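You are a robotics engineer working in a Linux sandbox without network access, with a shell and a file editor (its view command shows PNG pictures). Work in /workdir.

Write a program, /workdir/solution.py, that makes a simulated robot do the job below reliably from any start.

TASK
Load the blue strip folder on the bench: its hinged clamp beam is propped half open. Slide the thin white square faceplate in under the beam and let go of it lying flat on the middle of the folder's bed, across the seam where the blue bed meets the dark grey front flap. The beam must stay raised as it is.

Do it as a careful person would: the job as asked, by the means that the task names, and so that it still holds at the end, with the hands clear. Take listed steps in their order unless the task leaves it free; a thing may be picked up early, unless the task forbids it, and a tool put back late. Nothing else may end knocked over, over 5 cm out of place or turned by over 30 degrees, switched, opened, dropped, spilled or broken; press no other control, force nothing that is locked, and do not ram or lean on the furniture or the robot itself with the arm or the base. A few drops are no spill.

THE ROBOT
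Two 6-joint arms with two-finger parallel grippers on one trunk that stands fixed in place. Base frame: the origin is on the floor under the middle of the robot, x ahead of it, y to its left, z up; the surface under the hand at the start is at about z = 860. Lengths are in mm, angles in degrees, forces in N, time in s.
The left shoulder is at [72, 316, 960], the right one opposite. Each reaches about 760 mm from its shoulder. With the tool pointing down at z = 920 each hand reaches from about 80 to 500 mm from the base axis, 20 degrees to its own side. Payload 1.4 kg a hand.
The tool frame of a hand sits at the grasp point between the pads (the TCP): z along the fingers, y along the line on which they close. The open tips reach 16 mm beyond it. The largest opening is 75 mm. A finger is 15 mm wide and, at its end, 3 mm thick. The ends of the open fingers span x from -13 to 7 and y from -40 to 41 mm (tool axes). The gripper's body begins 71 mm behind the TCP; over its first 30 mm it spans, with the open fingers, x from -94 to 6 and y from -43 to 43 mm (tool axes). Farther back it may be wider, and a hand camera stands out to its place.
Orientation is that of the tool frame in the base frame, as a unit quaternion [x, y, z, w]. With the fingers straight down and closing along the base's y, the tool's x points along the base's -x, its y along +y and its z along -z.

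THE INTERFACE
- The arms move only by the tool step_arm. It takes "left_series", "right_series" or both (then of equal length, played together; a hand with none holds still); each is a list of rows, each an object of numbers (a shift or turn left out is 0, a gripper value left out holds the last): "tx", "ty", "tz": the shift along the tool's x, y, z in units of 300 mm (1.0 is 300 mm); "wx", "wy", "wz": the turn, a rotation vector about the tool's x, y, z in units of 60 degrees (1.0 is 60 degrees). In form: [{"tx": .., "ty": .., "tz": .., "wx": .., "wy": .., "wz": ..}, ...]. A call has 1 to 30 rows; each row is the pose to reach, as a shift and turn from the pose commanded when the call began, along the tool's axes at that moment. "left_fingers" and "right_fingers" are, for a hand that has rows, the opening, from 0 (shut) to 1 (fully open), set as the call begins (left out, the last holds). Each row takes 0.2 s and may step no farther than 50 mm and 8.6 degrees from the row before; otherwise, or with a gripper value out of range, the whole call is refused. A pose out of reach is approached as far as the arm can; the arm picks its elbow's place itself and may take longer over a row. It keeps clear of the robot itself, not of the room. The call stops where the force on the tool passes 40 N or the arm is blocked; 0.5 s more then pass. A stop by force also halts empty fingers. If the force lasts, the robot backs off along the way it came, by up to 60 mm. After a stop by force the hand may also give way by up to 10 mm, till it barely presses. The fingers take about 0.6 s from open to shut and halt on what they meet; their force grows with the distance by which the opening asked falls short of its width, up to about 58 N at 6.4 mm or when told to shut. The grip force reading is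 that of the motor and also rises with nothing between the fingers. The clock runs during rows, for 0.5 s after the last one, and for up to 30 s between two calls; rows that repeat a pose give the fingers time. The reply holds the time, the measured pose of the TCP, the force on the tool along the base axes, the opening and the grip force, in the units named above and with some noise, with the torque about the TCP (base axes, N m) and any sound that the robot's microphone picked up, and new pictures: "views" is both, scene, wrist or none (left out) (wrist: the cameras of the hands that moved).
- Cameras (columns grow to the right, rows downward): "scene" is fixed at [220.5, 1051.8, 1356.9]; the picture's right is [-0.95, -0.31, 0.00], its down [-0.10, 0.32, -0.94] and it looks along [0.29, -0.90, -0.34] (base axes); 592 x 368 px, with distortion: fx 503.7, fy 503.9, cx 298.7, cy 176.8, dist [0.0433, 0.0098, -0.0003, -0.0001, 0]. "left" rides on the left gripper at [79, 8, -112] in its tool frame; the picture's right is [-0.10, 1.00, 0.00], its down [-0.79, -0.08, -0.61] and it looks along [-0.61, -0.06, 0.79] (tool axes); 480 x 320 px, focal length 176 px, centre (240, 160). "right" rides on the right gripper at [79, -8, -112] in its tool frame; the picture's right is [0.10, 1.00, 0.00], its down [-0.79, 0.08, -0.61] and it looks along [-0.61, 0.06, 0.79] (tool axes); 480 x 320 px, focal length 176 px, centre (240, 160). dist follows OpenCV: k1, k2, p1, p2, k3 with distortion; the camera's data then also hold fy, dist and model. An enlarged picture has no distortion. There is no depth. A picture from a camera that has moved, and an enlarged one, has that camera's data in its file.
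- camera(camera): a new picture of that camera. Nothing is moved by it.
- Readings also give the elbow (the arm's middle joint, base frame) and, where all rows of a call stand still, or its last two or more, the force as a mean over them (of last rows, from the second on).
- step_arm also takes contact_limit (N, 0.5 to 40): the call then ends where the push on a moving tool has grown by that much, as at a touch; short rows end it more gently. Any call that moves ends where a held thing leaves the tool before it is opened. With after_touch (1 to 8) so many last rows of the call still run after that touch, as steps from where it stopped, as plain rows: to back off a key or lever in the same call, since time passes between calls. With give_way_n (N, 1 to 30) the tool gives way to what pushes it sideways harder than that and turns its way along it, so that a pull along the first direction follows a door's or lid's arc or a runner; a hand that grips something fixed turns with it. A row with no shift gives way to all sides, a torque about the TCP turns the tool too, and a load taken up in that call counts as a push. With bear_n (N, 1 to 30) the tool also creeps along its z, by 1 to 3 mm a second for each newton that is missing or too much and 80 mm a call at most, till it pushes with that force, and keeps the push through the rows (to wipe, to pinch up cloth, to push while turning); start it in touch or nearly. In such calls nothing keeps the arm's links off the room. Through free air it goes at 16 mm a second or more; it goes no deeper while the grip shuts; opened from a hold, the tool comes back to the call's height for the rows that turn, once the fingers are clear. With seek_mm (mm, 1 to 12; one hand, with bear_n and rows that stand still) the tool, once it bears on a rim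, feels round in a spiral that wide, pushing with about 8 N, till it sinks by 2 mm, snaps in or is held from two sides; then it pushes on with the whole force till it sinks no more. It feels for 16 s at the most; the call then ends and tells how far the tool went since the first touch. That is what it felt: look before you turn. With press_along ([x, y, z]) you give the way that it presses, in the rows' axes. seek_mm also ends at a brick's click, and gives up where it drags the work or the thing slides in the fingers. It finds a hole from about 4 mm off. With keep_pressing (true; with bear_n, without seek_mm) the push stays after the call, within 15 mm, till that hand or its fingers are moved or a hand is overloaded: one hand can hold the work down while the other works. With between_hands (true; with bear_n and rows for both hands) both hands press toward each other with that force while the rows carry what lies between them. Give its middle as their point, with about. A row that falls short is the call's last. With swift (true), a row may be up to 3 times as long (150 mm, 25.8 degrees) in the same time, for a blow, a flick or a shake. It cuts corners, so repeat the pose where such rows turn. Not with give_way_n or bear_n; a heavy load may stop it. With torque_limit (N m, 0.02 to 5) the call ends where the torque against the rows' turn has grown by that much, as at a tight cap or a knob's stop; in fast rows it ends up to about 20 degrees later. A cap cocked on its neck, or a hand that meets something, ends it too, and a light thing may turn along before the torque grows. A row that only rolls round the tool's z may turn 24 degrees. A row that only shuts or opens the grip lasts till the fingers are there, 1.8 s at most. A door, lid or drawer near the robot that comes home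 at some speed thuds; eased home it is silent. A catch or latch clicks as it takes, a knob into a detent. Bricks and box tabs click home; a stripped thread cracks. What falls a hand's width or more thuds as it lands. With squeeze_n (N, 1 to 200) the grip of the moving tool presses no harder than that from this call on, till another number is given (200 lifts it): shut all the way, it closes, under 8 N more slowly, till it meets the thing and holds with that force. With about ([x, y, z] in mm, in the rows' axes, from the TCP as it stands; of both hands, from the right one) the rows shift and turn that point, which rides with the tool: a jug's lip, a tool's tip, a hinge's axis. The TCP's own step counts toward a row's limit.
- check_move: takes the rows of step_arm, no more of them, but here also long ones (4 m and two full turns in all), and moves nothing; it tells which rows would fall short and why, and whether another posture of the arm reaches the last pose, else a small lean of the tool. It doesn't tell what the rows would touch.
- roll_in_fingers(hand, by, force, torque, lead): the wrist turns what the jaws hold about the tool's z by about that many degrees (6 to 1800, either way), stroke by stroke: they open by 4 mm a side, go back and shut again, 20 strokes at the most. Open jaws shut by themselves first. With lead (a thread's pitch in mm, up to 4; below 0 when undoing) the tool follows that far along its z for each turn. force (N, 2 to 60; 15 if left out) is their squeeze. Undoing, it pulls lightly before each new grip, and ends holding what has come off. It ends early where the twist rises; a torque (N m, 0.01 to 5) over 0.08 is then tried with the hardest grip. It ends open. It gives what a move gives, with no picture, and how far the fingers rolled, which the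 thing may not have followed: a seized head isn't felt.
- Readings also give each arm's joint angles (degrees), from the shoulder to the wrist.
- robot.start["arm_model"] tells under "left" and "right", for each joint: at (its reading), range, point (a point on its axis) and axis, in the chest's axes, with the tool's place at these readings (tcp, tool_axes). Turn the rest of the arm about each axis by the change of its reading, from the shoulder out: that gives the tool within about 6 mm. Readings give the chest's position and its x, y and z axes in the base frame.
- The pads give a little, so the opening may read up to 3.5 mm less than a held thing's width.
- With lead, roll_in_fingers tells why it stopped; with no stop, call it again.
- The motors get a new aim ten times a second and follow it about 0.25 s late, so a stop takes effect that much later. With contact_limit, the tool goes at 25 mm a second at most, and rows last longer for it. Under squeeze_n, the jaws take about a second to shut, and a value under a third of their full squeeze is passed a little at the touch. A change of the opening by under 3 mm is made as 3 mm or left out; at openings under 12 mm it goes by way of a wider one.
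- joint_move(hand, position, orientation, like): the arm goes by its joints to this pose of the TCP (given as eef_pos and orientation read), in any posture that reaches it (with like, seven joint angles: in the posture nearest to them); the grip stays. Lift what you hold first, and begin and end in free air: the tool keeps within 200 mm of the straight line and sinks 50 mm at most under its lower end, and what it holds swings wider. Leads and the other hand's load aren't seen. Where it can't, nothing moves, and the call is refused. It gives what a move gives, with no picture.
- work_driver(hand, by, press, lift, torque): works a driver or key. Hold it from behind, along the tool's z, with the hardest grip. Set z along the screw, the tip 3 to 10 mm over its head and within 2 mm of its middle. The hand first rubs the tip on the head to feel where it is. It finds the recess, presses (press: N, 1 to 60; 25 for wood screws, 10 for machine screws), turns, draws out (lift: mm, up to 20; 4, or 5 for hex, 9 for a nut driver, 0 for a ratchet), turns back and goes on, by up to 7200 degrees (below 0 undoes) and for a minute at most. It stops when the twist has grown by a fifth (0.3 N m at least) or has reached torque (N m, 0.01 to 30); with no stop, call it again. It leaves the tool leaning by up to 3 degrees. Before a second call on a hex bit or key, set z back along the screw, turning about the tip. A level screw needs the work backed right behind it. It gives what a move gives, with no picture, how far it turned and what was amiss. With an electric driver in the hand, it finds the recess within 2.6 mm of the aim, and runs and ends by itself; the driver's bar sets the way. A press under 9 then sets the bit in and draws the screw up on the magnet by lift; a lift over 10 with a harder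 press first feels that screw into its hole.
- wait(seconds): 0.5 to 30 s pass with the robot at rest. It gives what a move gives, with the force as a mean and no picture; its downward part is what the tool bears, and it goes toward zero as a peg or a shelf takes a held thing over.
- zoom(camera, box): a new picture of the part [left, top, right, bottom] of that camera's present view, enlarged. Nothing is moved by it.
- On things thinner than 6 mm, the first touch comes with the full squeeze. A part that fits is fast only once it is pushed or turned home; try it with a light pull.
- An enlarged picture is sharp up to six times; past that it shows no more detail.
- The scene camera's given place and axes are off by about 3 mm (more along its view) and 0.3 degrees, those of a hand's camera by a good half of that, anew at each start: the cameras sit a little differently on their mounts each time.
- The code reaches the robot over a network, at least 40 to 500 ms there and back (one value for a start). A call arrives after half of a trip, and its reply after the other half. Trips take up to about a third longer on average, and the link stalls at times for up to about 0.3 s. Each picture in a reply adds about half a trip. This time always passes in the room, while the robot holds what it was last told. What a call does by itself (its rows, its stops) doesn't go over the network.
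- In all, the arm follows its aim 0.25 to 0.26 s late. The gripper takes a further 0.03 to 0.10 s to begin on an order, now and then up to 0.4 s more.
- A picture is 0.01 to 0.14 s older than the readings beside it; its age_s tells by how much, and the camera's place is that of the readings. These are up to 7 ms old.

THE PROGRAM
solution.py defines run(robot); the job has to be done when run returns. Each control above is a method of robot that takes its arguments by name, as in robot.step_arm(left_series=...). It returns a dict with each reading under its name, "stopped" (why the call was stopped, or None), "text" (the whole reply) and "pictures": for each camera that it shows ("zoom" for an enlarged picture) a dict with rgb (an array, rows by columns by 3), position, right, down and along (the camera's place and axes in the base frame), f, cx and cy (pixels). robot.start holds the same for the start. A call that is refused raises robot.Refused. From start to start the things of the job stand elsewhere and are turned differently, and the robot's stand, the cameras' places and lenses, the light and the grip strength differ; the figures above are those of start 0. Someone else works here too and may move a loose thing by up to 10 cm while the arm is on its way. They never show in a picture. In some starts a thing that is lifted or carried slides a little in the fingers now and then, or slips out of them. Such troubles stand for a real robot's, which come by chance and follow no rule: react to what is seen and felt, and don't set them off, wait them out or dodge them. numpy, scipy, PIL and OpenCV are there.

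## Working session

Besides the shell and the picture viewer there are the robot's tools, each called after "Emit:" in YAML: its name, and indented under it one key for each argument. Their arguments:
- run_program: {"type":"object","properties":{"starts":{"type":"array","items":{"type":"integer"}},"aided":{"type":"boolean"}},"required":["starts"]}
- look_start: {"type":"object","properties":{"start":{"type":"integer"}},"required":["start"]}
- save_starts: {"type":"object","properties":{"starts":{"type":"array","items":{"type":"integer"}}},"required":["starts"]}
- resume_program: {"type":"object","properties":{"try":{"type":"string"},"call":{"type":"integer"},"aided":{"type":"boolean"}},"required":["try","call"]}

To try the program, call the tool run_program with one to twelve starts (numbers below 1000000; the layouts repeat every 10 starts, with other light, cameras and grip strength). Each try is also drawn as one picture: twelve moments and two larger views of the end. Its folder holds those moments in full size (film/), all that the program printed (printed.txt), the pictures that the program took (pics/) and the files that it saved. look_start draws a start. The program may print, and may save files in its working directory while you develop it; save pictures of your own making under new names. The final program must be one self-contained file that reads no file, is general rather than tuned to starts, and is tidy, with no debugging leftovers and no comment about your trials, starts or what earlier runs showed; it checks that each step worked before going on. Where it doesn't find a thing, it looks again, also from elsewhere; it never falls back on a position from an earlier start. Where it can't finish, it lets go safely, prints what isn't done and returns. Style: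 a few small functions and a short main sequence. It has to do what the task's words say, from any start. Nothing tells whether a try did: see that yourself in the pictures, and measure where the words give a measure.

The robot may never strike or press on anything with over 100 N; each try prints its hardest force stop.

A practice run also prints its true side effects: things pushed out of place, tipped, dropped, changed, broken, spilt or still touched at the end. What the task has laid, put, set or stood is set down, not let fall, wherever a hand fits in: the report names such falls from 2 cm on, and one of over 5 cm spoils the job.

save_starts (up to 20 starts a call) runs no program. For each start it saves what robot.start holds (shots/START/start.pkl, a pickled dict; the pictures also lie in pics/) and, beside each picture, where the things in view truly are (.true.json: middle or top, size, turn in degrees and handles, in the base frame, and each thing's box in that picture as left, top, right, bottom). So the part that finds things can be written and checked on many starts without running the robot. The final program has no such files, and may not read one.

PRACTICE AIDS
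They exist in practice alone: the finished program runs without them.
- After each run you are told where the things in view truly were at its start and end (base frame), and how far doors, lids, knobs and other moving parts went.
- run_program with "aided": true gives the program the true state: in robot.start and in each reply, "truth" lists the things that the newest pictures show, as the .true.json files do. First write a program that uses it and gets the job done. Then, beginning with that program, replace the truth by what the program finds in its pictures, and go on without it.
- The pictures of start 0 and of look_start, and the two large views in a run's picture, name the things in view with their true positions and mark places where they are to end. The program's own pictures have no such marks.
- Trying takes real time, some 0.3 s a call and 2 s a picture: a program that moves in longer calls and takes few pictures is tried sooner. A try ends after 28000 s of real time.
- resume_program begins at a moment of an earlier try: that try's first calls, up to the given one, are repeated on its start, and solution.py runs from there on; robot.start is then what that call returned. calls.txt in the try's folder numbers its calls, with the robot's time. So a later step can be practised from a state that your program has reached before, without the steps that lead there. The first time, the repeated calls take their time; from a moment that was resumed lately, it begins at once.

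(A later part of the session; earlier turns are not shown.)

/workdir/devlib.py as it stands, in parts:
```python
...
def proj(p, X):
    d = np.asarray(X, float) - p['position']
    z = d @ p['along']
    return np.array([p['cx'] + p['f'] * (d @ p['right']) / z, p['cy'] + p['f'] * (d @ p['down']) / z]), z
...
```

View /workdir/pics/a.png

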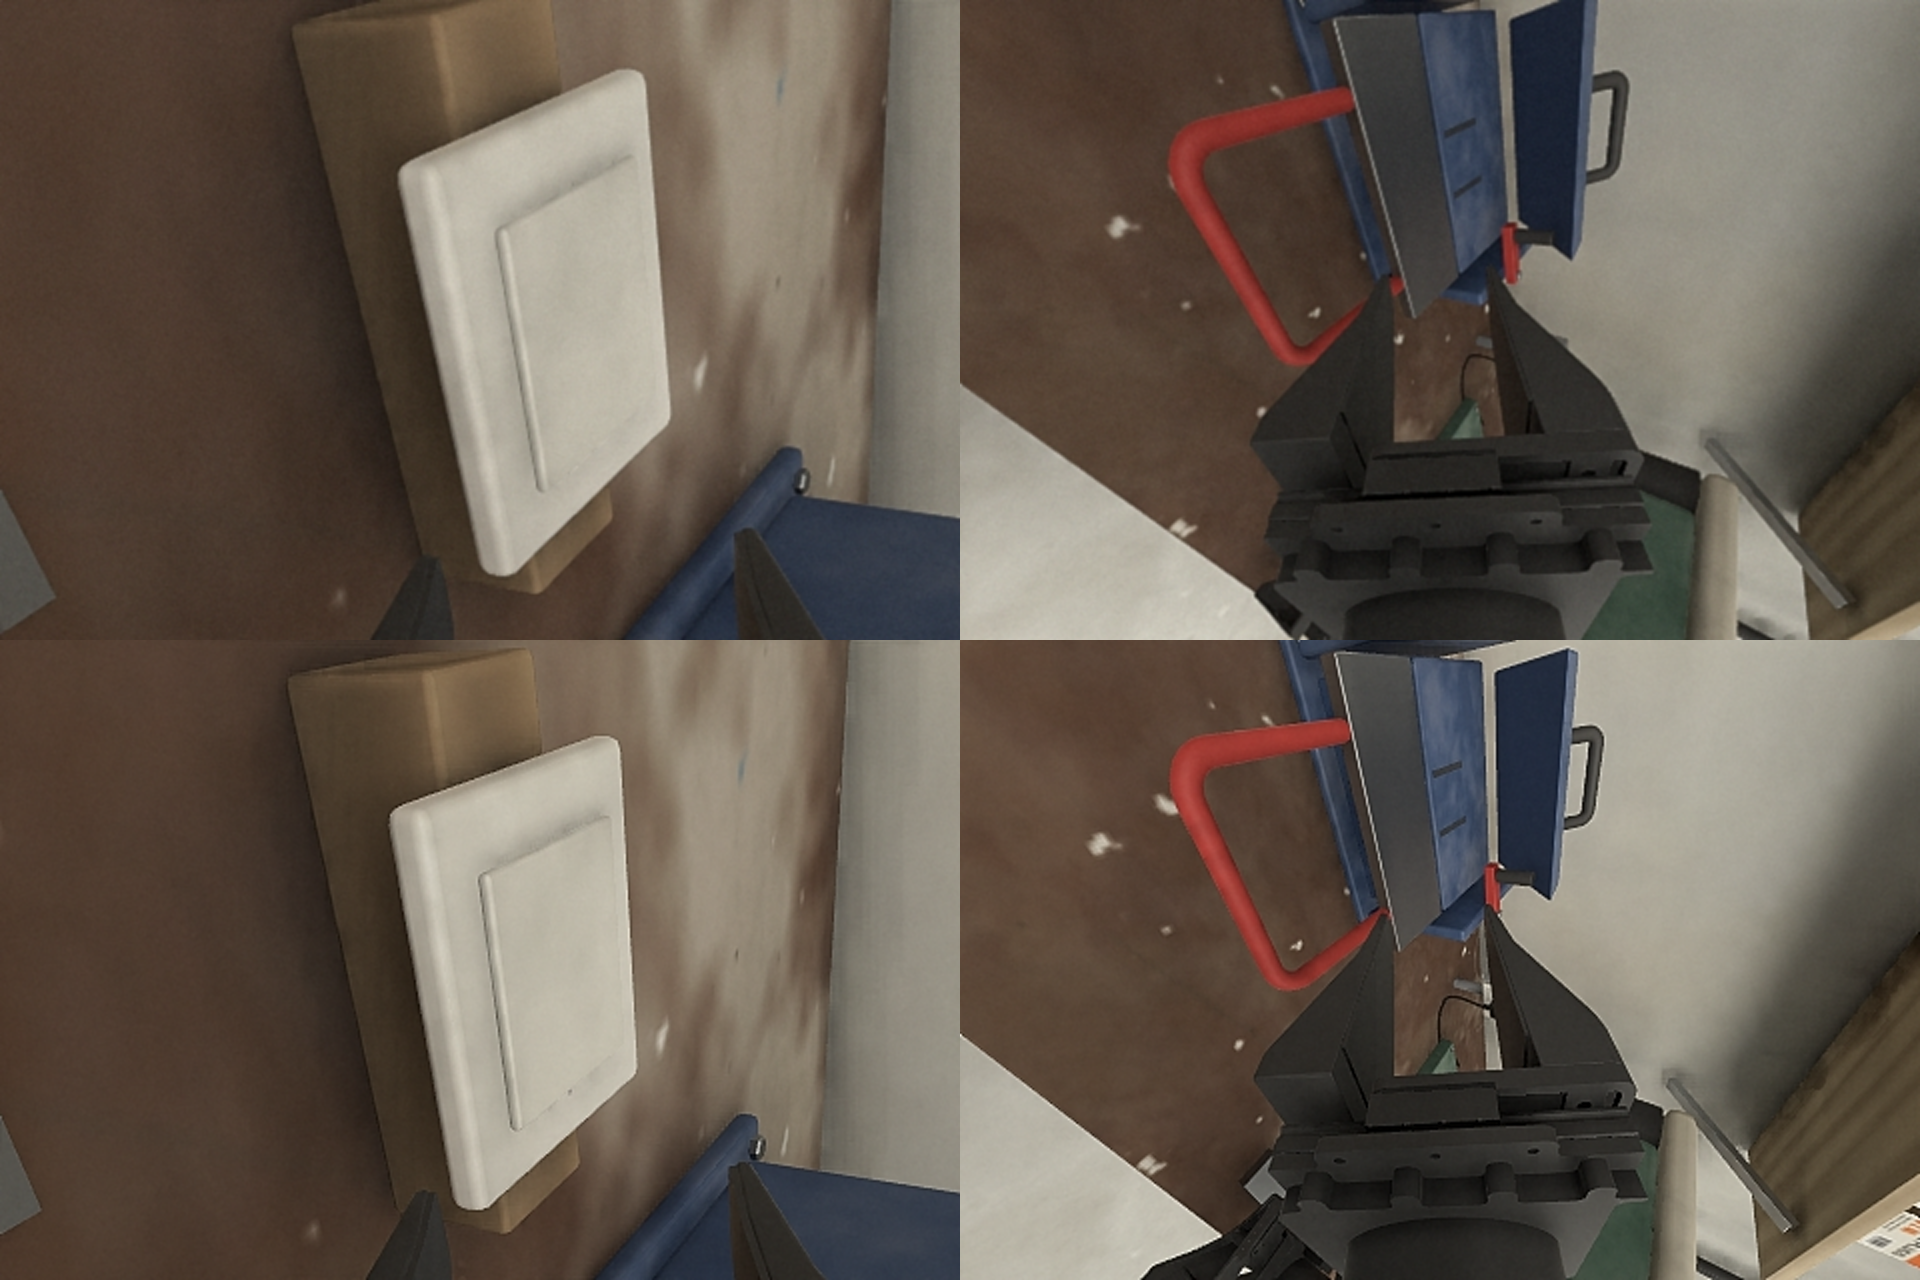

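```bash
cd /workdir; cat > vis.py <<'EOF'
import numpy as np, cv2
from scipy import ndimage
from scipy.optimize import least_squares
from scipy.spatial.transform import Rotation as Rot

def unit(v):
    return v / np.linalg.norm(v, axis=-1, keepdims=True)

def project(pic, pts):
    d = np.asarray(pts, float) - pic['position']
    depth = np.maximum(d @ pic['along'], 1.0)
    return np.stack([pic['cx'] + pic['f'] * (d @ pic['right']) / depth,
                     pic['cy'] + pic['f'] * (d @ pic['down']) / depth], -1)

def channels(pic):
    c = np.log(cv2.GaussianBlur(pic['rgb'].astype(np.float32), (0, 0), 0.6) + 12)
    r, g, b = c[..., 0], c[..., 1], c[..., 2]
    return dict(white=b, red=r - g, blue=b - r, grey=g - r)

def line(a, b, out, channel, kind='step', radius=0., n=12):
    """samples along a model edge: points, tangent, outward hint"""
    a, b = np.array(a, float), np.array(b, float)
    return dict(a=a, b=b, out=np.array(out, float), channel=channel, kind=kind, radius=radius, n=n)

def samples(e, eye):
    pts = e['a'] + np.outer((np.arange(e['n']) + .5) / e['n'], e['b'] - e['a'])
    t = unit(e['b'] - e['a'])
    nrm = unit(np.cross(pts - eye, t))
    nrm *= np.sign(nrm @ e['out'])[:, None]
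    return pts + e['radius'] * nrm, t, nrm

def match(pic, ch, edges, R, t, reach):
    eye = R.T @ (pic['position'] - t)
    H, W = pic['rgb'].shape[:2]
    offs = np.arange(-reach - 3, reach + 3.01, .5)
    out = []
    for k, e in enumerate(edges):
        pts, tan, nrm = samples(e, eye)
        uv = project(pic, pts @ R.T + t)
        du = unit(project(pic, (pts + tan) @ R.T + t) - uv)
        nu = du[:, ::-1] * [1, -1]
        nu *= np.sign(np.sum(nu * (project(pic, (pts + nrm) @ R.T + t) - uv), 1))[:, None]
        grid = uv[:, None, None] + offs[None, :, None, None] * nu[:, None, None] + np.arange(-2, 3)[None, None, :, None] * du[:, None, None]
        prof = ndimage.map_coordinates(ch[e['channel']], [grid[..., 1] - .5, grid[..., 0] - .5], order=1, mode='nearest').mean(2)
        if e['kind'] == 'step':
            resp = -ndimage.gaussian_filter1d(prof, 1.5, axis=1, order=1) * 8
        else:
            sg = max(1.5, e.get('w', 0) * pic['f'] / 200)
            resp = ndimage.gaussian_filter1d(prof, sg, axis=1, order=2) * sg * sg * 3 * (1 if e['kind'] == 'dark' else -1)
        score = np.minimum(resp, .3) + .05 * resp
        score = score * np.exp(-.5 * (offs / reach) ** 2)
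        i = np.argmax(score[:, 4:-4], 1) + 4
        j = np.arange(len(i))
        for _ in range(4):
            i = np.clip(i + (resp[j, i + 1] > resp[j, i]) - 1 * (resp[j, i - 1] > np.maximum(resp[j, i], resp[j, i + 1])), 1, len(offs) - 2)
        a, b, c = resp[j, i - 1], resp[j, i], resp[j, i + 1]
        off = offs[i] + .5 * np.clip(.5 * (a - c) / np.minimum(a - 2 * b + c, -1e-9), -1, 1)
        seen = (uv > 3).all(1) & (uv < [W - 3, H - 3]).all(1)
        for m in j[seen]:
            out.append((*pts[m], *(uv[m] + off[m] * nu[m]), *nu[m], b[m], k, m))
    return np.array(out).reshape(-1, 10)

def fit(pic, model, R, t, reaches=(12, 6, 3, 3), prior=(8., 40.)):
    ch = channels(pic)
    R0, t0 = R, t
    for reach in reaches:
        edges = model(R.T @ (pic['position'] - t))
        M = match(pic, ch, edges, R, t, reach)
        G = M[M[:, 7] > .04]
        def res(x):
            Rx = Rot.from_rotvec(np.radians(x[:3])).as_matrix() @ R0
            e = np.sum((project(pic, G[:, :3] @ Rx.T + t0 + x[3:]) - G[:, 3:5]) * G[:, 5:7], 1)
            return np.r_[e, x[:3] / prior[0], x[3:] / prior[1]]
        x0 = np.r_[np.degrees(Rot.from_matrix(R @ R0.T).as_rotvec()), t - t0]
        s = least_squares(res, x0, loss='cauchy', f_scale=reach / 5)
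        R, t = Rot.from_rotvec(np.radians(s.x[:3])).as_matrix() @ R0, t0 + s.x[3:]
    e = s.fun[:-6]
    return R, t, dict(good=np.sum(np.abs(e) < 1) / max(len(M), 1), rms=np.sqrt(np.mean(np.minimum(e ** 2, 1))), M=G, e=e, edges=edges)

PLATE = dict(half=41., thick=7., r=2.5)
def plate_model(eye, P=PLATE):
    h = np.array([P['half'], P['half'], P['thick'] / 2]) - P['r']
    c = np.array([0, 0, P['thick'] / 2])
    E = np.eye(3); out = []
    for k in range(2):
        for s1 in (-1, 1):
            for s2 in (-1, 1):
                n1, n2 = s1 * E[1 - k], s2 * E[2]
                mid = c + (n1 + n2) * h
                if ((eye - mid) @ n1 > P['r']) != ((eye - mid) @ n2 > P['r']):
                    out.append(line(mid - E[k] * h[k], mid + E[k] * h[k], n1 + n2, 'white', radius=P['r'], n=20))
    return out

FOLDER = dict(hx=-200., hy=70., hz=-8., hr=7., ax=-80., ay=110., sx=0., my=27., m0=15., m1=70., bx=130.)
def folder_model(eye, F=FOLDER):
    out = []
    hx, hy, hz = F['hx'], F['hy'], F['hz']
    for a, b in (([F['ax'] - 8, hy, hz], [hx + 22, hy, hz]), ([F['ax'] - 8, -hy, hz], [hx + 22, -hy, hz]), ([hx, 22 - hy, hz], [hx, hy - 22, hz])):
        n = np.cross(np.array(a) - eye, np.subtract(b, a))
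        out += [line(a, b, s * n, 'red', radius=F['hr']) for s in (-1, 1)]
    out.append(line([F['sx'], -100, 0], [F['sx'], 100, 0], [-1, 0, 0], 'blue', n=24))
    out.append(line([F['ax'], -105, 0], [F['ax'], 105, 0], [-1, 0, 0], 'white', 'bright', n=24))
    for s in (-1, 1):
        out.append(line([F['m0'] + 4, s * F['my'], 0], [F['m1'] - 4, s * F['my'], 0], [0, 1, 0], 'white', 'dark', n=10)); out[-1]['w'] = 2.
        out.append(line([F['ax'] + 4, s * F['ay'], 0], [-25, s * F['ay'], 0], [0, s, 0], 'grey', n=8))
    out.append(line([F['bx'], -90, 0], [F['bx'], 90, 0], [1, 0, 0], 'blue', n=12))
    return out

def draw(pic, R, t, info, k=2):
    im = cv2.resize(pic['rgb'][:, :, ::-1], None, fx=k, fy=k, interpolation=cv2.INTER_CUBIC)
    M = info['M']
    for p, q, e in zip(project(pic, M[:, :3] @ R.T + t), M[:, 3:5], info['e']):
        cv2.circle(im, tuple(np.round(p * k - .5).astype(int)), 1, (0, 255, 0) if abs(e) < 1 else (0, 255, 255), -1)
        if abs(e) >= 1: cv2.circle(im, tuple(np.round(q * k - .5).astype(int)), 1, (255, 0, 255), -1)
    return im
EOF
cat > t1.py <<'EOF'
from vis import *
import pickle
np.set_printoptions(precision=1,suppress=True,linewidth=150)
ims=[]
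for s,P,G in [(0,[570,370,895],[620,80,980]),(2,[620,320,895],[670,30,980])]:
    L=pickle.load(open(f'runs/003_start{s}/log.pkl','rb'))
    for e in L:
        pic=e['pic']
        if e['tag'].startswith('prez') or e['tag'].startswith('nearz'): model,t0=plate_model,np.array(P,float)
        elif e['tag'].startswith('fold') or e['tag']=='look': model,t0=folder_model,np.array(G,float)
        else: continue
        best=None
        k=pic['f']/176
        for dz in (0,12,24):
          for dy in (-10,0,10):
            R,t,info=fit(pic,model,np.eye(3),t0+[0,dy,dz],reaches=(10*k,6*k,3*k,3,3))
            if best is None or info['good']>best[2]['good']: best=R,t,info
        R,t,info=best
        tcp=R.T@(e['p']-t)+t0
        print(s,e['tag'],'good %.2f rms %.2f'%(info['good'],info['rms']),'true-read rot',np.degrees(Rot.from_matrix(R.T).as_rotvec()),'tcp',tcp-e['p'])
        if e['tag'] in('prez90','fold90','foldnear90','look'): ims.append(draw(pic,R,t,info,1.5))
cv2.imwrite('pics/a.png',np.vstack([np.hstack(ims[i:i+2]) for i in range(0,8,2)]))
EOF
time python3 t1.py
```

```text
0 look good 0.94 rms 0.37 true-read rot [ 1.6  3.1 -0.9] tcp [-5.8  3.2 -3.5]
0 prez90 good 1.00 rms 0.14 true-read rot [ 0.5  4.4 -1.2] tcp [ 12.6  -2.4 -18.6]
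0 nearz90 good 0.90 rms 0.41 true-read rot [ 1.   4.9 -1.5] tcp [ 16.2  -2.1 -19.1]
0 fold90 good 0.79 rms 0.50 true-read rot [ 4.9  3.5 -0.7] tcp [10.   3.4 -3.4]
0 foldnear90 good 0.75 rms 0.53 true-read rot [ 4.6  4.1 -1. ] tcp [12.2  1.7 -8.6]
0 prez-90 good 0.97 rms 0.23 true-read rot [-0.4  3.8 -0.8] tcp [ 11.8  -1.8 -18.4]
0 nearz-90 good 0.78 rms 0.50 true-read rot [-1.4 -5.  -9.5] tcp [ 35.9   7.1 -24.7]
0 fold-90 good 0.80 rms 0.60 true-read rot [ 2.6  2.2 -1.8] tcp [  5.5  11.4 -18.6]
0 foldnear-90 good 0.72 rms 0.57 true-read rot [ 2.8  4.  -1.9] tcp [  7.7   4.5 -16.1]
2 look good 0.93 rms 0.34 true-read rot [2.4 1.2 3.1] tcp [-8.2  3.6  1.3]
2 prez90 good 1.00 rms 0.12 true-read rot [-0.5  2.4  1.9] tcp [  4.3  -2.3 -10.9]
2 nearz90 good 0.96 rms 0.45 true-read rot [-0.9  3.1  1.4] tcp [  6.9  -3.  -11.3]
2 fold90 good 0.81 rms 0.56 true-read rot [ 3.  -1.   2.1] tcp [-1.6 -3.2 -1.3]
2 foldnear90 good 0.74 rms 0.51 true-read rot [2.  1.2 2. ] tcp [ 0.7 -1.3 -1.2]
2 prez-90 good 0.99 rms 0.18 true-read rot [-0.9  3.3  2.6] tcp [  7.6  -0.6 -12.8]
2 nearz-90 good 0.74 rms 0.53 true-read rot [-3.5 -7.1 -7.7] tcp [ 19.1   6.3 -18.1]
2 fold-90 good 0.75 rms 0.59 true-read rot [0.8 0.2 1.5] tcp [ 1.   7.2 -8.5]
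2 foldnear-90 good 0.73 rms 0.54 true-read rot [0.8 2.2 1.9] tcp [ 2.5  1.1 -6.4]
real	0m14.276s
user	0m13.853s
sys	0m0.388s
```

View /workdir/pics/a.png

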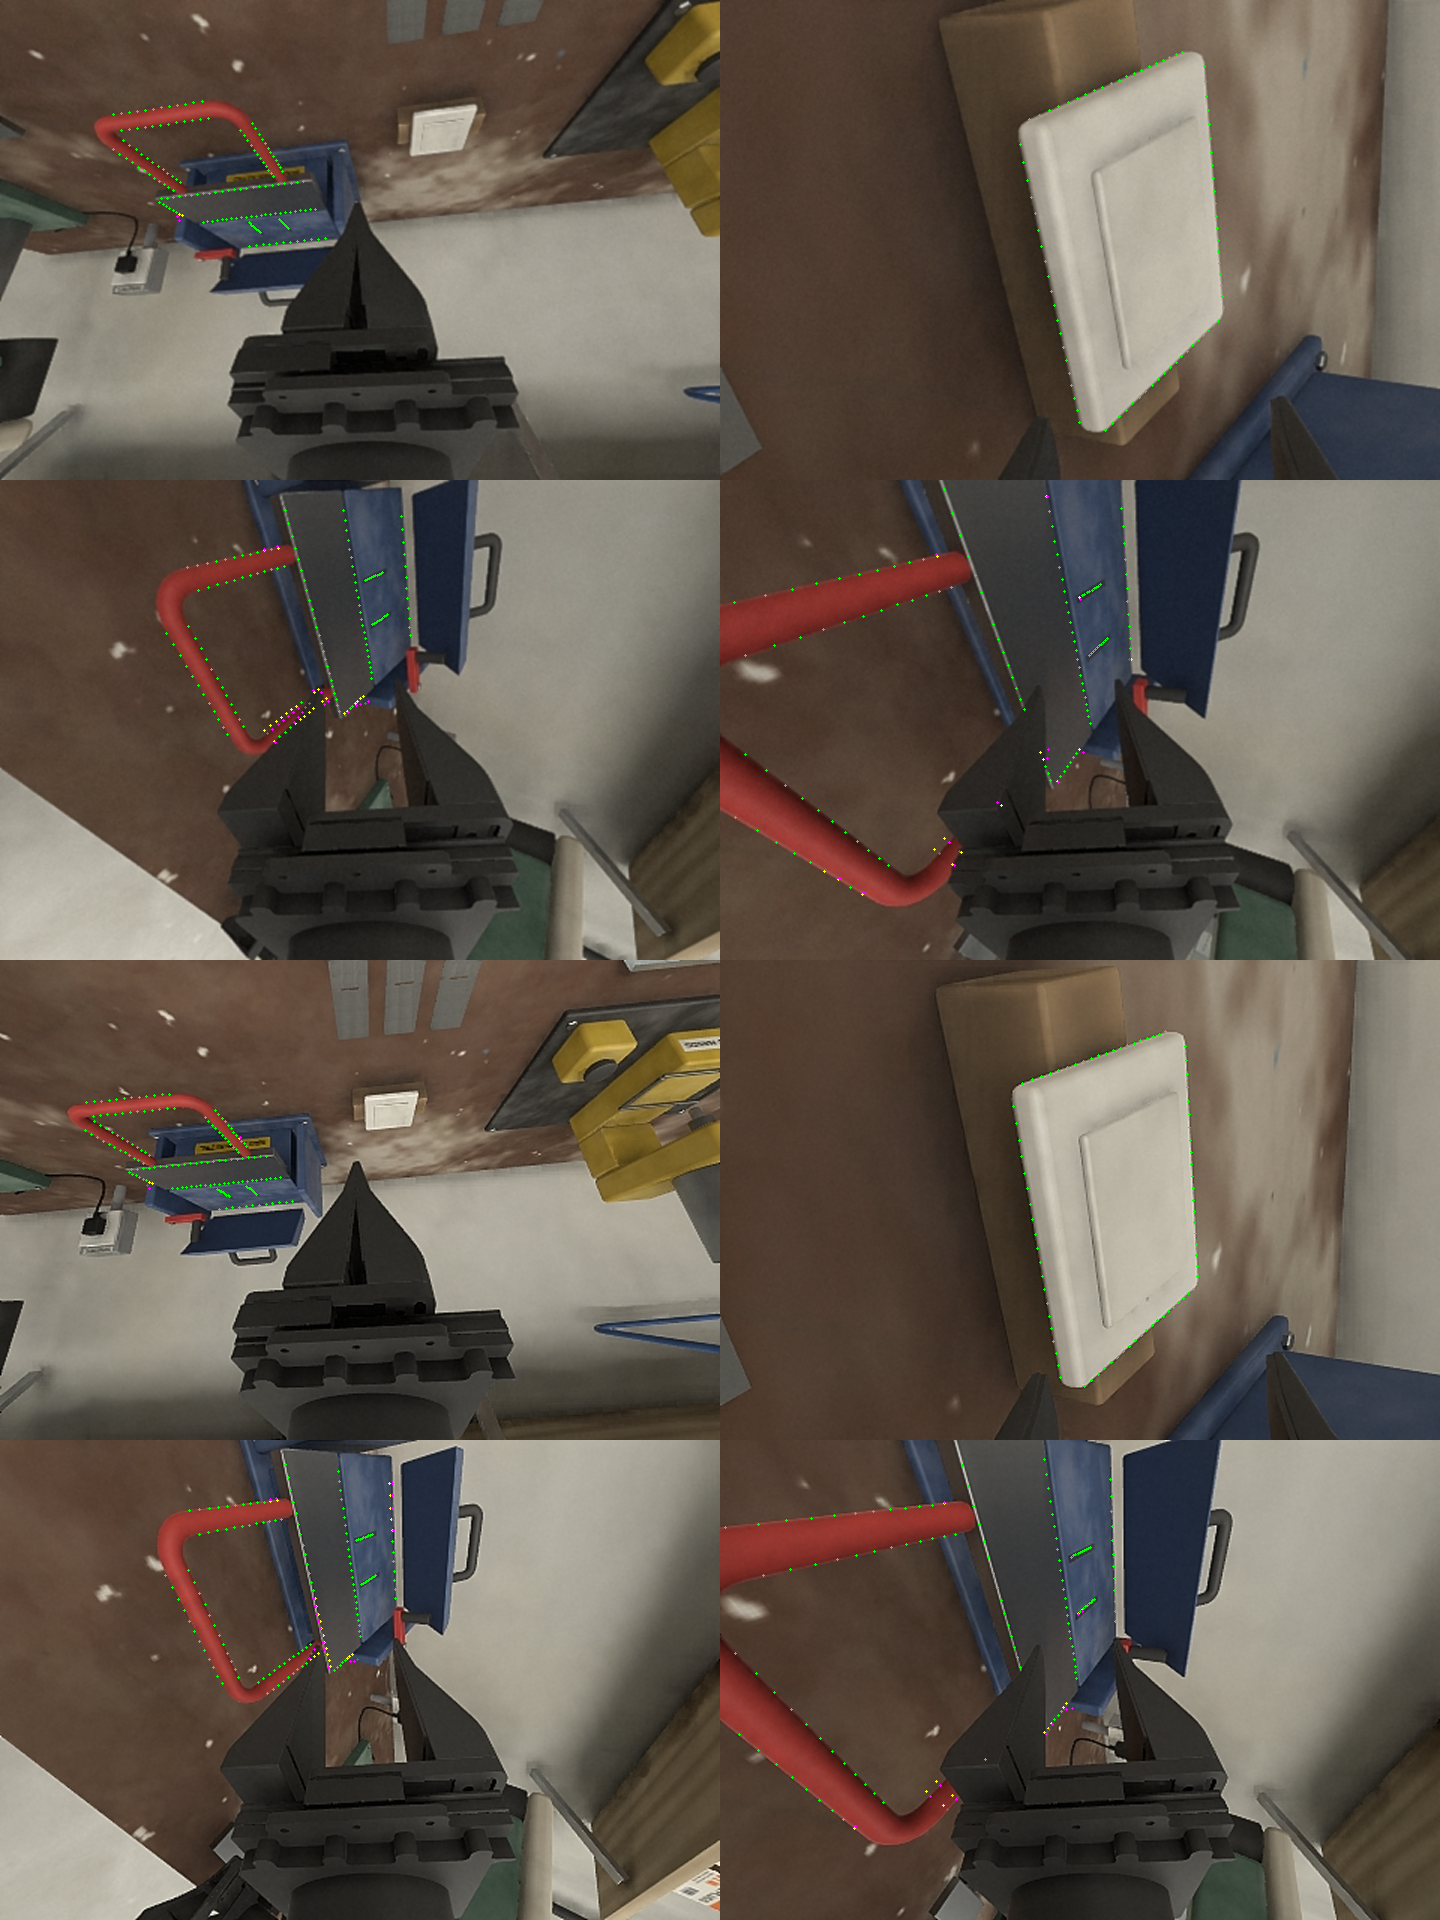

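```bash
cd /workdir; cat > ba.py <<'EOF'
from vis import *
import vis, pickle
np.set_printoptions(precision=1,suppress=True,linewidth=150)
views=[]
GG={0:[620,80,980],17:[620,80,980],2:[670,30,980],4:[670,30,980]}
for s in (0,4,17):
    Z=pickle.load(open(f'runs/002_start{s}/zooms.pkl','rb'))
    for p in Z[1:3]: views.append(dict(pic=p,G=np.array(GG[s],float),scene=True))
for s in (0,2):
    L=pickle.load(open(f'runs/003_start{s}/log.pkl','rb'))
    for i,e in enumerate(L):
        if e['tag'].startswith('fold') or e['tag']=='look' or (e['tag']=='scene' and L[i-1]['tag'].startswith('fold')):
            views.append(dict(pic=e['pic'],G=np.array(GG[s],float),scene=e['tag']=='scene'))
F=dict(FOLDER)
for v in views:
    best=None
    for dz in ((0,) if v['scene'] else (0,12,24)):
      for dy in (-10,0,10):
        r=fit(v['pic'],folder_model,np.eye(3),v['G']+[0,dy,dz],prior=(.5,20) if v['scene'] else (8,40))
        if best is None or r[2]['good']>best[2]['good']: best=r
    v['R'],v['t'],_=best; v['ch']=channels(v['pic'])
keys=['hx','hy','hz','hr','ax','ay','my','bx','sx']
for it in range(4):
    for v in views:
        eye=v['R'].T@(v['pic']['position']-v['t'])
        M=match(v['pic'],v['ch'],folder_model(eye,F),v['R'],v['t'],3)
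        v['M']=M[M[:,7]>.05]; v['eye']=eye
    def res(x):
        Fx=dict(F); Fx.update(zip(keys,x)); out=[]
        for i,v in enumerate(views):
            y=x[len(keys)+6*i:][:6]
            R=Rot.from_rotvec(np.radians(y[:3])).as_matrix(); t=v['G']+y[3:]
            S=[samples(e,v['eye'])[0] for e in folder_model(v['eye'],Fx)]
            M=v['M']; X=np.array([S[int(k)][int(m)] for k,m in M[:,8:10]])
            e=np.sum((project(v['pic'],X@R.T+t)-M[:,3:5])*M[:,5:7],1)
            out.append(np.sign(e)*np.sqrt(np.log1p((e/.6)**2)))
            if v['scene']:
                c=R.T@(v['pic']['position']-t)+v['G']-v['pic']['position']
                out.append(np.r_[y[:3]/.2,c/3.])
        return np.concatenate(out)
    x0=np.r_[[F[k] for k in keys],np.concatenate([np.r_[np.degrees(Rot.from_matrix(v['R']).as_rotvec()),v['t']-v['G']] for v in views])]
    s=least_squares(res,x0,max_nfev=8)
    F.update(zip(keys,s.x))
    for i,v in enumerate(views):
        y=s.x[len(keys)+6*i:][:6]; v['R']=Rot.from_rotvec(np.radians(y[:3])).as_matrix(); v['t']=v['G']+y[3:]
    print({k:round(float(x),1) for k,x in F.items()},s.cost)
for v in views: print(v['scene'],np.degrees(Rot.from_matrix(v['R']).as_rotvec()),v['t']-v['G'])
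ims=[]
for v in views[:6]:
    R,t,info=fit(v['pic'],lambda e:folder_model(e,F),v['R'],v['t'],reaches=(3,),prior=(.1,1)); ims.append(draw(v['pic'],R,t,info,1.5))
cv2.imwrite('pics/a.png',np.vstack([np.hstack(ims[i:i+2]) for i in range(0,6,2)]))
EOF
time python3 ba.py
```

```text
{'hx': -202.5, 'hy': 69.6, 'hz': -7.0, 'hr': 6.6, 'ax': -87.0, 'ay': 109.3, 'sx': -7.0, 'my': 26.9, 'm0': 15.0, 'm1': 70.0, 'bx': 123.6} 584.0550477486097
{'hx': -200.7, 'hy': 69.6, 'hz': -7.3, 'hr': 6.6, 'ax': -85.3, 'ay': 108.8, 'sx': -5.3, 'my': 27.1, 'm0': 15.0, 'm1': 70.0, 'bx': 125.7} 582.3824315615605
{'hx': -201.2, 'hy': 69.6, 'hz': -7.0, 'hr': 6.6, 'ax': -85.6, 'ay': 109.4, 'sx': -5.5, 'my': 27.1, 'm0': 15.0, 'm1': 70.0, 'bx': 125.6} 539.9726731055662
{'hx': -201.0, 'hy': 69.6, 'hz': -7.5, 'hr': 6.6, 'ax': -85.9, 'ay': 108.3, 'sx': -5.9, 'my': 27.0, 'm0': 15.0, 'm1': 70.0, 'bx': 124.8} 619.5074824087161
True [-0.3 -0.1  0. ] [ 0.5 -1.3  7. ]
True [-0.3 -0.2  0. ] [ 0.9 -1.9  6.7]
True [-0.  -0.1 -0.2] [ 2.7 -3.4  3. ]
True [-0.1 -0.3 -0.2] [ 4.4 -0.6  1.8]
True [ 0.1 -0.1 -0.4] [-2.  -9.5  0.9]
True [ 0.1 -0.3 -0.3] [-6.1 -7.6  2.2]
False [-1.  -3.2  1.1] [13.2  1.5 26.6]
False [-4.3 -2.5  1.1] [-5.3 -9.4 21.4]
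False [-4.  -3.   1.2] [-6.7 -3.1 18.8]
True [-0.3 -0.2 -0. ] [ 0.8 -2.1  6.9]
False [-3.6 -2.7  1.4] [ -1.2 -11.3  29.9]
False [-3.2 -3.2  1.6] [-3.6 -4.6 26. ]
True [-0.3 -0.2 -0. ] [ 0.7 -1.5  7. ]
False [-1.9 -1.3 -2.8] [ -5.3 -19.1  19.3]
False [-1.9  0.6 -1.8] [-1.1 -9.6  2. ]
False [-1.5 -0.3 -1.9] [ 1.3 -3.9  6.9]
True [-0.1 -0.2 -0.2] [ 1.6 -2.9  1.5]
False [-1.5 -0.6 -1.9] [ -1.  -15.2  12.5]
False [-1.2 -1.4 -2. ] [ 0.4 -6.9 13.5]
True [-0.1 -0.2 -0.2] [ 1.6 -3.   1.5]
real	1m37.602s
user	1m40.880s
sys	0m0.382s
```

View /workdir/pics/a.png

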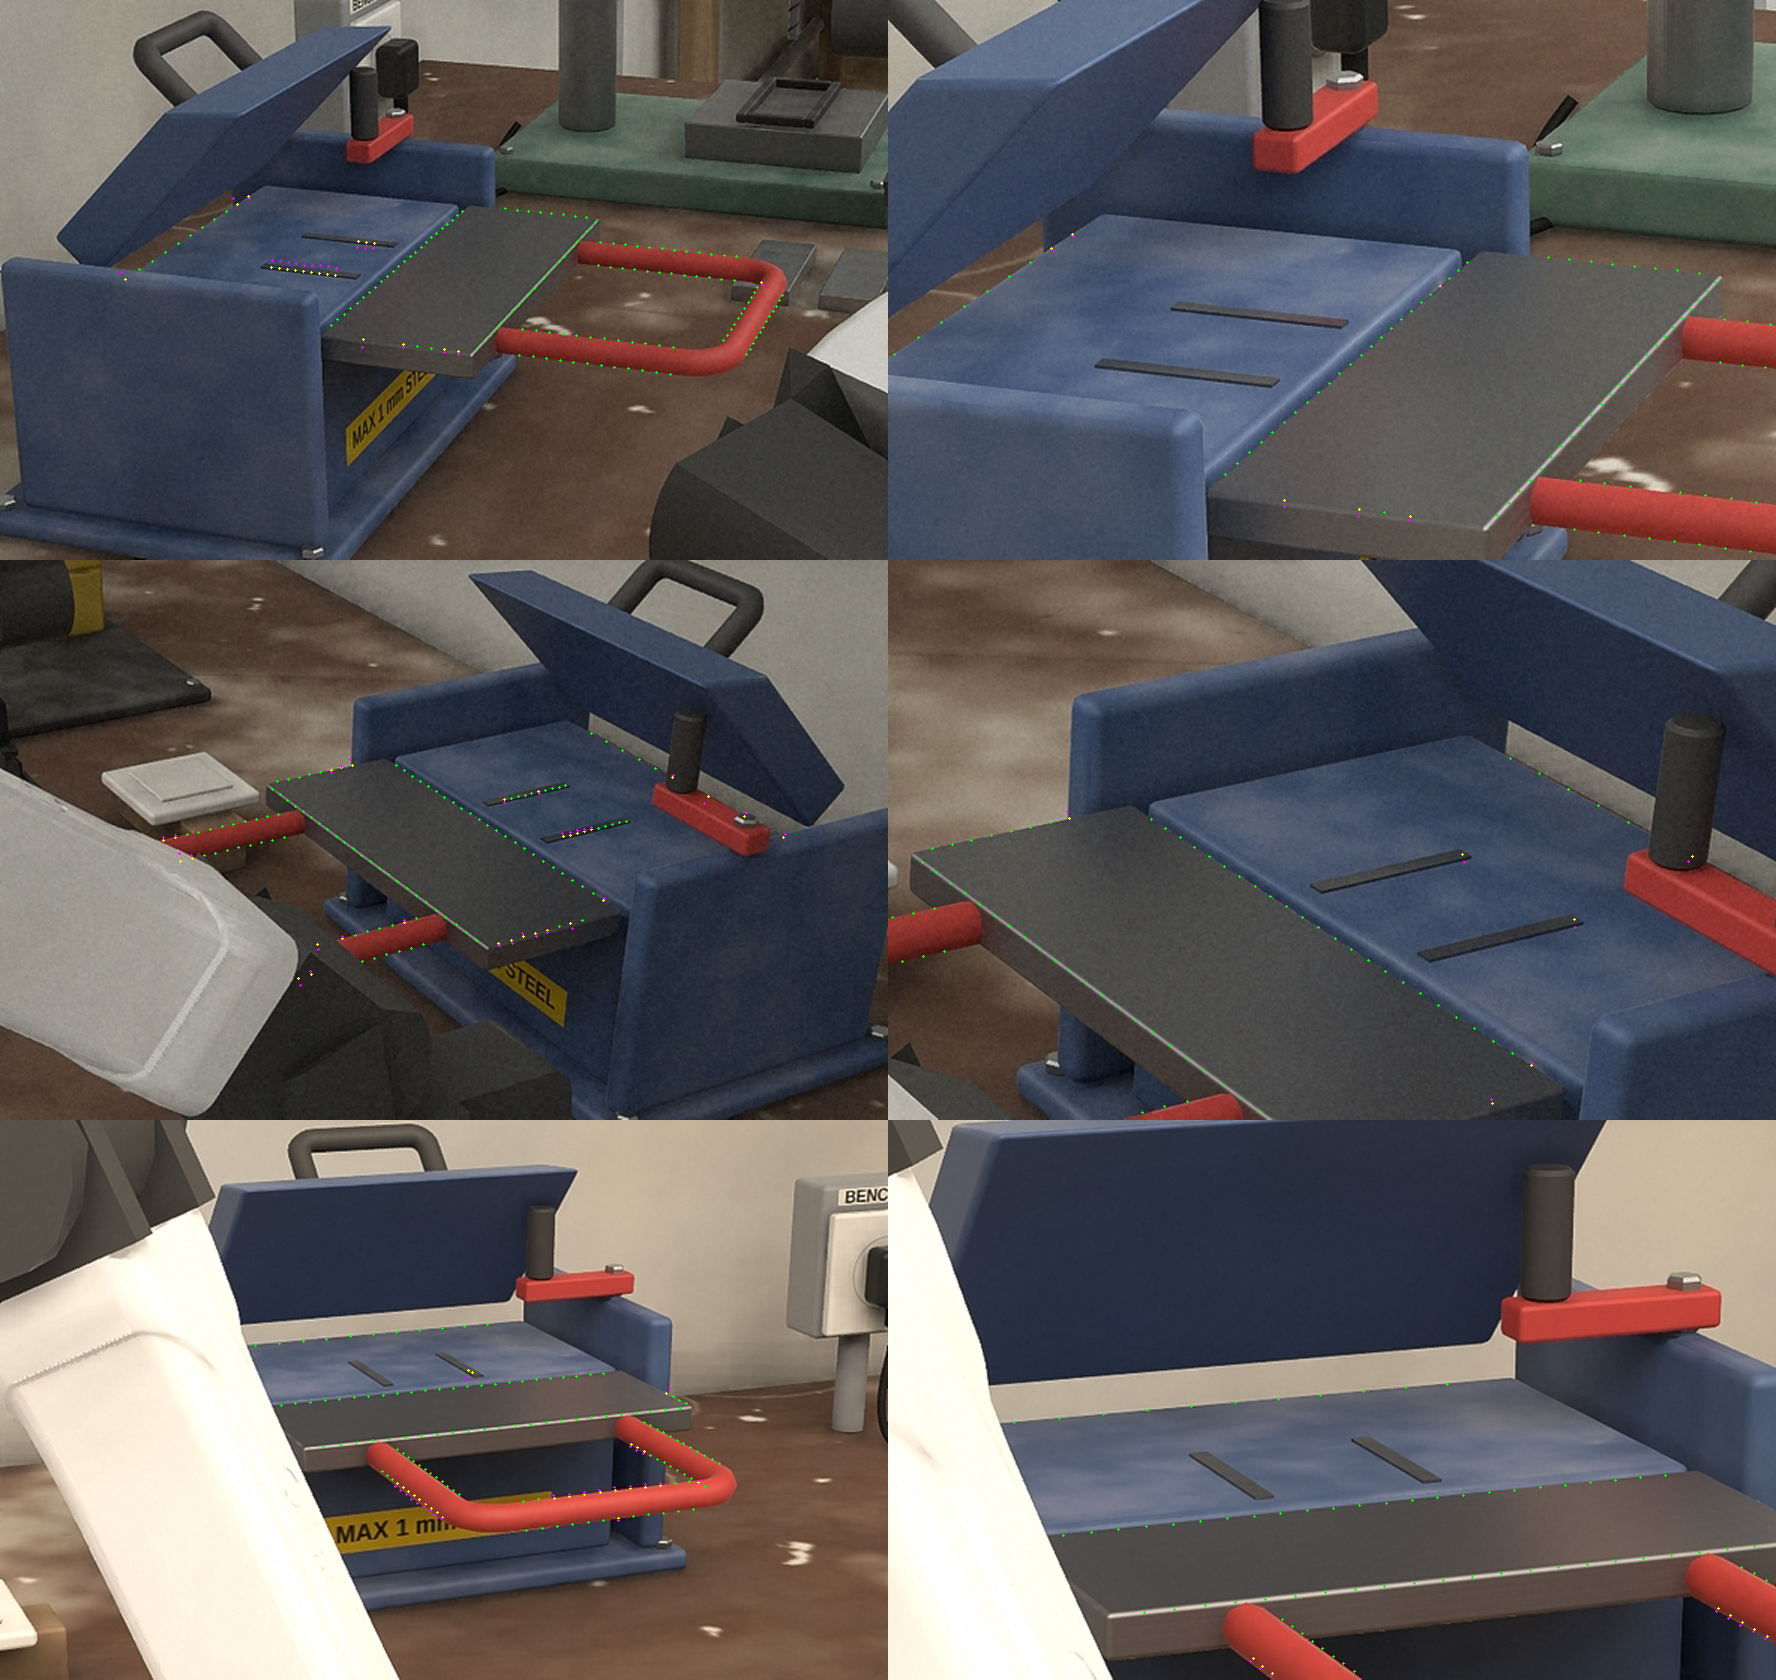

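```bash
cd /workdir; sed -i 's/^FOLDER = .*/FOLDER = dict(hx=-200., hy=70., hz=-7.5, hr=6.6, ax=-85., ay=109.5, sx=-5., my=27., m0=10., m1=66., bx=126.)/' vis.py
cat > devlib.py <<'EOF'
import pickle, time
np.set_printoptions(precision=1, suppress=True, linewidth=170)
LOG = []
WRIST = np.array([-44., 0, -220])
def side(az, pitch, roll=90):
    a, p = np.radians([az, pitch])
    z = np.array([np.cos(a)*np.cos(p), np.sin(a)*np.cos(p), -np.sin(p)])
    y = np.array([-np.sin(a), np.cos(a), 0])
    return np.c_[np.cross(y, z), y, z] @ Rot.from_euler('z', roll, degrees=True).as_matrix()
def rv(R): return np.degrees(Rot.from_matrix(R).as_rotvec())
class Hand:
    def __init__(s, robot, name):
        s.robot, s.n = robot, name
        s.take(robot.start); s.dR = np.eye(3)
    def take(s, r):
        s.r = r
        s.pr = np.array(r[s.n+'_eef_pos']); s.Rr = Rot.from_quat(r[s.n+'_orientation']).as_matrix()
        s.w = r[s.n+'_grip_width']; s.f = np.array(r[s.n+'_force']); s.q = np.array(r[s.n+'_joint angles'])
    @property
    def R(s): return s.dR @ s.Rr
    @property
    def p(s): return s.pr + (s.Rr - s.R) @ WRIST
    def show(s, tag=''):
        print(tag, 't', s.r['clock'], 'p', s.p, 'w', s.w, 'gf', s.r[s.n+'_finger_force'], 'f', s.f, 'q', s.q, s.r['stopped'])
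    def by(s, d, dR=np.eye(3), mm=30, deg=6, hold=0, fingers=None, **kw):
        d = s.Rr.T @ np.array(d, float); w = rv(s.Rr.T @ dR @ s.Rr)
        n = int(min(30-hold, max(1, np.ceil(max(np.linalg.norm(d)/mm, np.linalg.norm(w)/deg)))))
        rows = [dict(zip(('tx','ty','tz','wx','wy','wz'), map(float, np.r_[d/300, w/60]*min(1,(i+1)/n)))) for i in range(n+hold)]
        if fingers is not None: kw[s.n+'_fingers'] = fingers/75
        r = s.robot.step_arm(**{s.n+'_series': rows}, **kw)
        s.take(r)
        if r['stopped']: print('STOP', r['text'])
        return r
    def go(s, p, R, tries=2, tol=1.5, **kw):
        Rr = s.dR.T @ R; pr = p + (R - Rr) @ WRIST
        for i in range(tries+1):
            s.by(pr - s.pr, Rr @ s.Rr.T, **kw); kw = {}
            print('   go err', s.pr - pr, rv(s.Rr @ Rr.T), 'f', s.f, 'q', s.q)
            if np.linalg.norm(pr - s.pr) < tol and np.linalg.norm(rv(s.Rr @ Rr.T)) < 1: break
    def snap(s, tag, box=None, cam=None):
        cam = cam or s.n
        r = s.robot.zoom(camera=cam, box=box) if box else s.robot.camera(camera=cam)
        pic = r['pictures']['zoom' if box else cam]
        LOG.append(dict(tag=tag, pic=pic, p=s.pr, R=s.Rr, q=s.q, w=s.w, truth=r.get('truth')))
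        pickle.dump(LOG, open('log.pkl', 'wb'))
        if r.get('truth'):
            o = truth(r).get('blank faceplate')
            if o: print('      TRUE', tag, o['centre'], o['yaw'], o['tilt'], o['foot_top_z'])
        return pic
    def level(s, pic):
        W = s.pr + s.Rr @ WRIST
        out = dict(pic, position=W + s.dR @ (pic['position'] - W))
        for k in ('right', 'down', 'along'): out[k] = s.dR @ pic[k]
        return out
    def relevel(s, R, t):
        W = s.pr + s.Rr @ WRIST
        D = Rot.align_vectors([[0, 0, 1]], [R[:, 2]])[0].as_matrix()
        s.dR = D @ s.dR
        return D @ R, W + D @ (t - W)
    def cam(s):
        p0 = s.robot.start['pictures'][s.n]; R0 = Rot.from_quat(s.robot.start[s.n+'_orientation']).as_matrix()
        M = s.R @ R0.T
        return dict(p0, position=s.p + M @ (p0['position'] - s.robot.start[s.n+'_eef_pos']), right=M @ p0['right'], down=M @ p0['down'], along=M @ p0['along'])
def boxat(p, X, half):
    uv = project(p, X); z = (X - p['position']) @ p['along']; h = half * p['f'] / z
    H, W = p['rgb'].shape[:2]
    return [int(max(0, uv[0] - h)), int(max(0, uv[1] - h * H/W)), int(min(W, uv[0] + h)), int(min(H, uv[1] + h * H/W))]
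def truth(r):
    t = r['truth']
    t = t if isinstance(t, list) else t['things']
    return {o['name']: o for o in t}
def multi(pic, model, R, t, **kw):
    best = None; k = pic['f']/176
    for d in ([0,0,0],[0,0,12],[0,0,24],[0,-10,12],[0,10,12],[0,0,-10]):
        r = fit(pic, model, R, t+d, reaches=(10*k,6*k,3*k,3,3), **kw)
        if best is None or r[2]['good'] > best[2]['good']: best = r
        if best[2]['good'] > .95: break
    print('   fit', model.__name__, 'good %.2f' % best[2]['good'], 'dt', best[1]-t, 'dR', rv(best[0] @ R.T))
    return best[:2]
EOF
cat > e2.py <<'EOF'
def run(robot):
    T = truth(robot.start); SC = robot.start['pictures']['scene']
    P0 = np.array(T['blank faceplate']['centre']) - [0,0,4]; G0 = np.array(T['folder bed']['top'])
    h = Hand(robot, 'left'); h.show('start')
    h.by([0,0,100], fingers=30)
    h.go(np.array([380,280,1130.]), side(0,55,0), tries=0)
    RG, G = h.relevel(*multi(h.level(h.snap('look')), folder_model, np.eye(3), G0))
    RP, P = RG, G + RG @ (P0 - G0)
    h.go(P + RP @ [-105,0,85], RP @ side(0,25), tries=0)
    RP, P = h.relevel(*multi(h.level(h.snap('pre', boxat(h.cam(), P, 120))), plate_model, RP, P))
    h.go(P + RP @ [-80,0,40], RP @ side(0,15), tries=1)
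    RP, P = h.relevel(*multi(h.level(h.snap('pre2', boxat(h.cam(), P, 100))), plate_model, RP, P, prior=(1., 10.)))
    h.go(P + RP @ [-72,0,6], RP @ side(0,15))
    multi(h.level(h.snap('near', boxat(h.cam(), P, 100))), plate_model, RP, P, prior=(.3, 5.))
    h.go(P + RP @ [-42,0,6], RP @ side(0,15), mm=10)
    multi(h.level(h.snap('in', boxat(h.cam(), P, 100))), plate_model, RP, P, prior=(.3, 5.))
    h.snap('s_in', boxat(SC, P0+[-40,0,10], 110), 'scene')
    h.by([0,0,13], mm=7); h.show('raised')
    h.snap('s_raised', boxat(SC, P0+[-40,0,10], 110), 'scene')
    h.by([0,0,0], fingers=0, hold=2); h.show('shut')
    h.snap('s_shut', boxat(SC, P0+[-40,0,10], 110), 'scene')
    h.by([0,0,50], mm=15); h.show('lift')
    h.snap('held', boxat(h.cam(), h.p + h.R @ [0,0,40], 100))
    h.go(P + RP @ [-110,0,190], RP @ side(0,28), tries=0)
    h.go(G + RG @ [-190,0,130], RG @ side(0,30), tries=0)
    RG, G = h.relevel(*multi(h.level(h.snap('fold')), folder_model, RG, G))
    h.snap('held2', boxat(h.cam(), h.p + h.R @ [0,0,40], 100))
    h.go(G + RG @ [-75,0,70], RG @ side(0,30), tries=1)
    RG, G = h.relevel(*multi(h.level(h.snap('fold2')), folder_model, RG, G))
    sb = boxat(SC, G0+[-50,0,20], 130)
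    h.snap('s_over', sb, 'scene')
    h.go(G + RG @ [-40,0,46], RG @ side(0,30), mm=10); h.show('down')
    multi(h.level(h.snap('fold3')), folder_model, RG, G)
    h.snap('s_down', sb, 'scene')
    h.by([0,0,0], fingers=40, hold=2); h.show('open')
    h.snap('s_open', sb, 'scene')
    h.by([0,0,-16], mm=6); h.show('lower'); print(RG.T @ (h.p - G))
    h.snap('s_lower', sb, 'scene')
    h.by(RG @ [-14,0,0], mm=6); h.show('back'); print(RG.T @ (h.p - G))
    h.snap('s_back', sb, 'scene')
    h.by(RG @ [-14,0,0], mm=6); h.show('back'); print(RG.T @ (h.p - G))
    h.snap('s_back2', sb, 'scene')
    h.snap('back2')
EOF
cat vis.py devlib.py e2.py > solution.py
cat > sheet.py <<'EOF'
import pickle,cv2,numpy as np,sys
run=sys.argv[1]; pat=sys.argv[2:] 
L=pickle.load(open(f'runs/{run}/log.pkl','rb'))
ims=[]
for e in L:
    if pat and not any(e['tag'].startswith(p) for p in pat): continue
    im=cv2.resize(e['pic']['rgb'],(480,320))[:,:,::-1].copy()
    cv2.putText(im,e['tag'],(5,20),0,.6,(0,255,255),2); ims.append(im)
while len(ims)%4: ims.append(ims[0]*0)
cv2.imwrite('pics/a.png',np.vstack([np.hstack(ims[i:i+4]) for i in range(0,len(ims),4)]))
EOF
```

```text
(no output)
```

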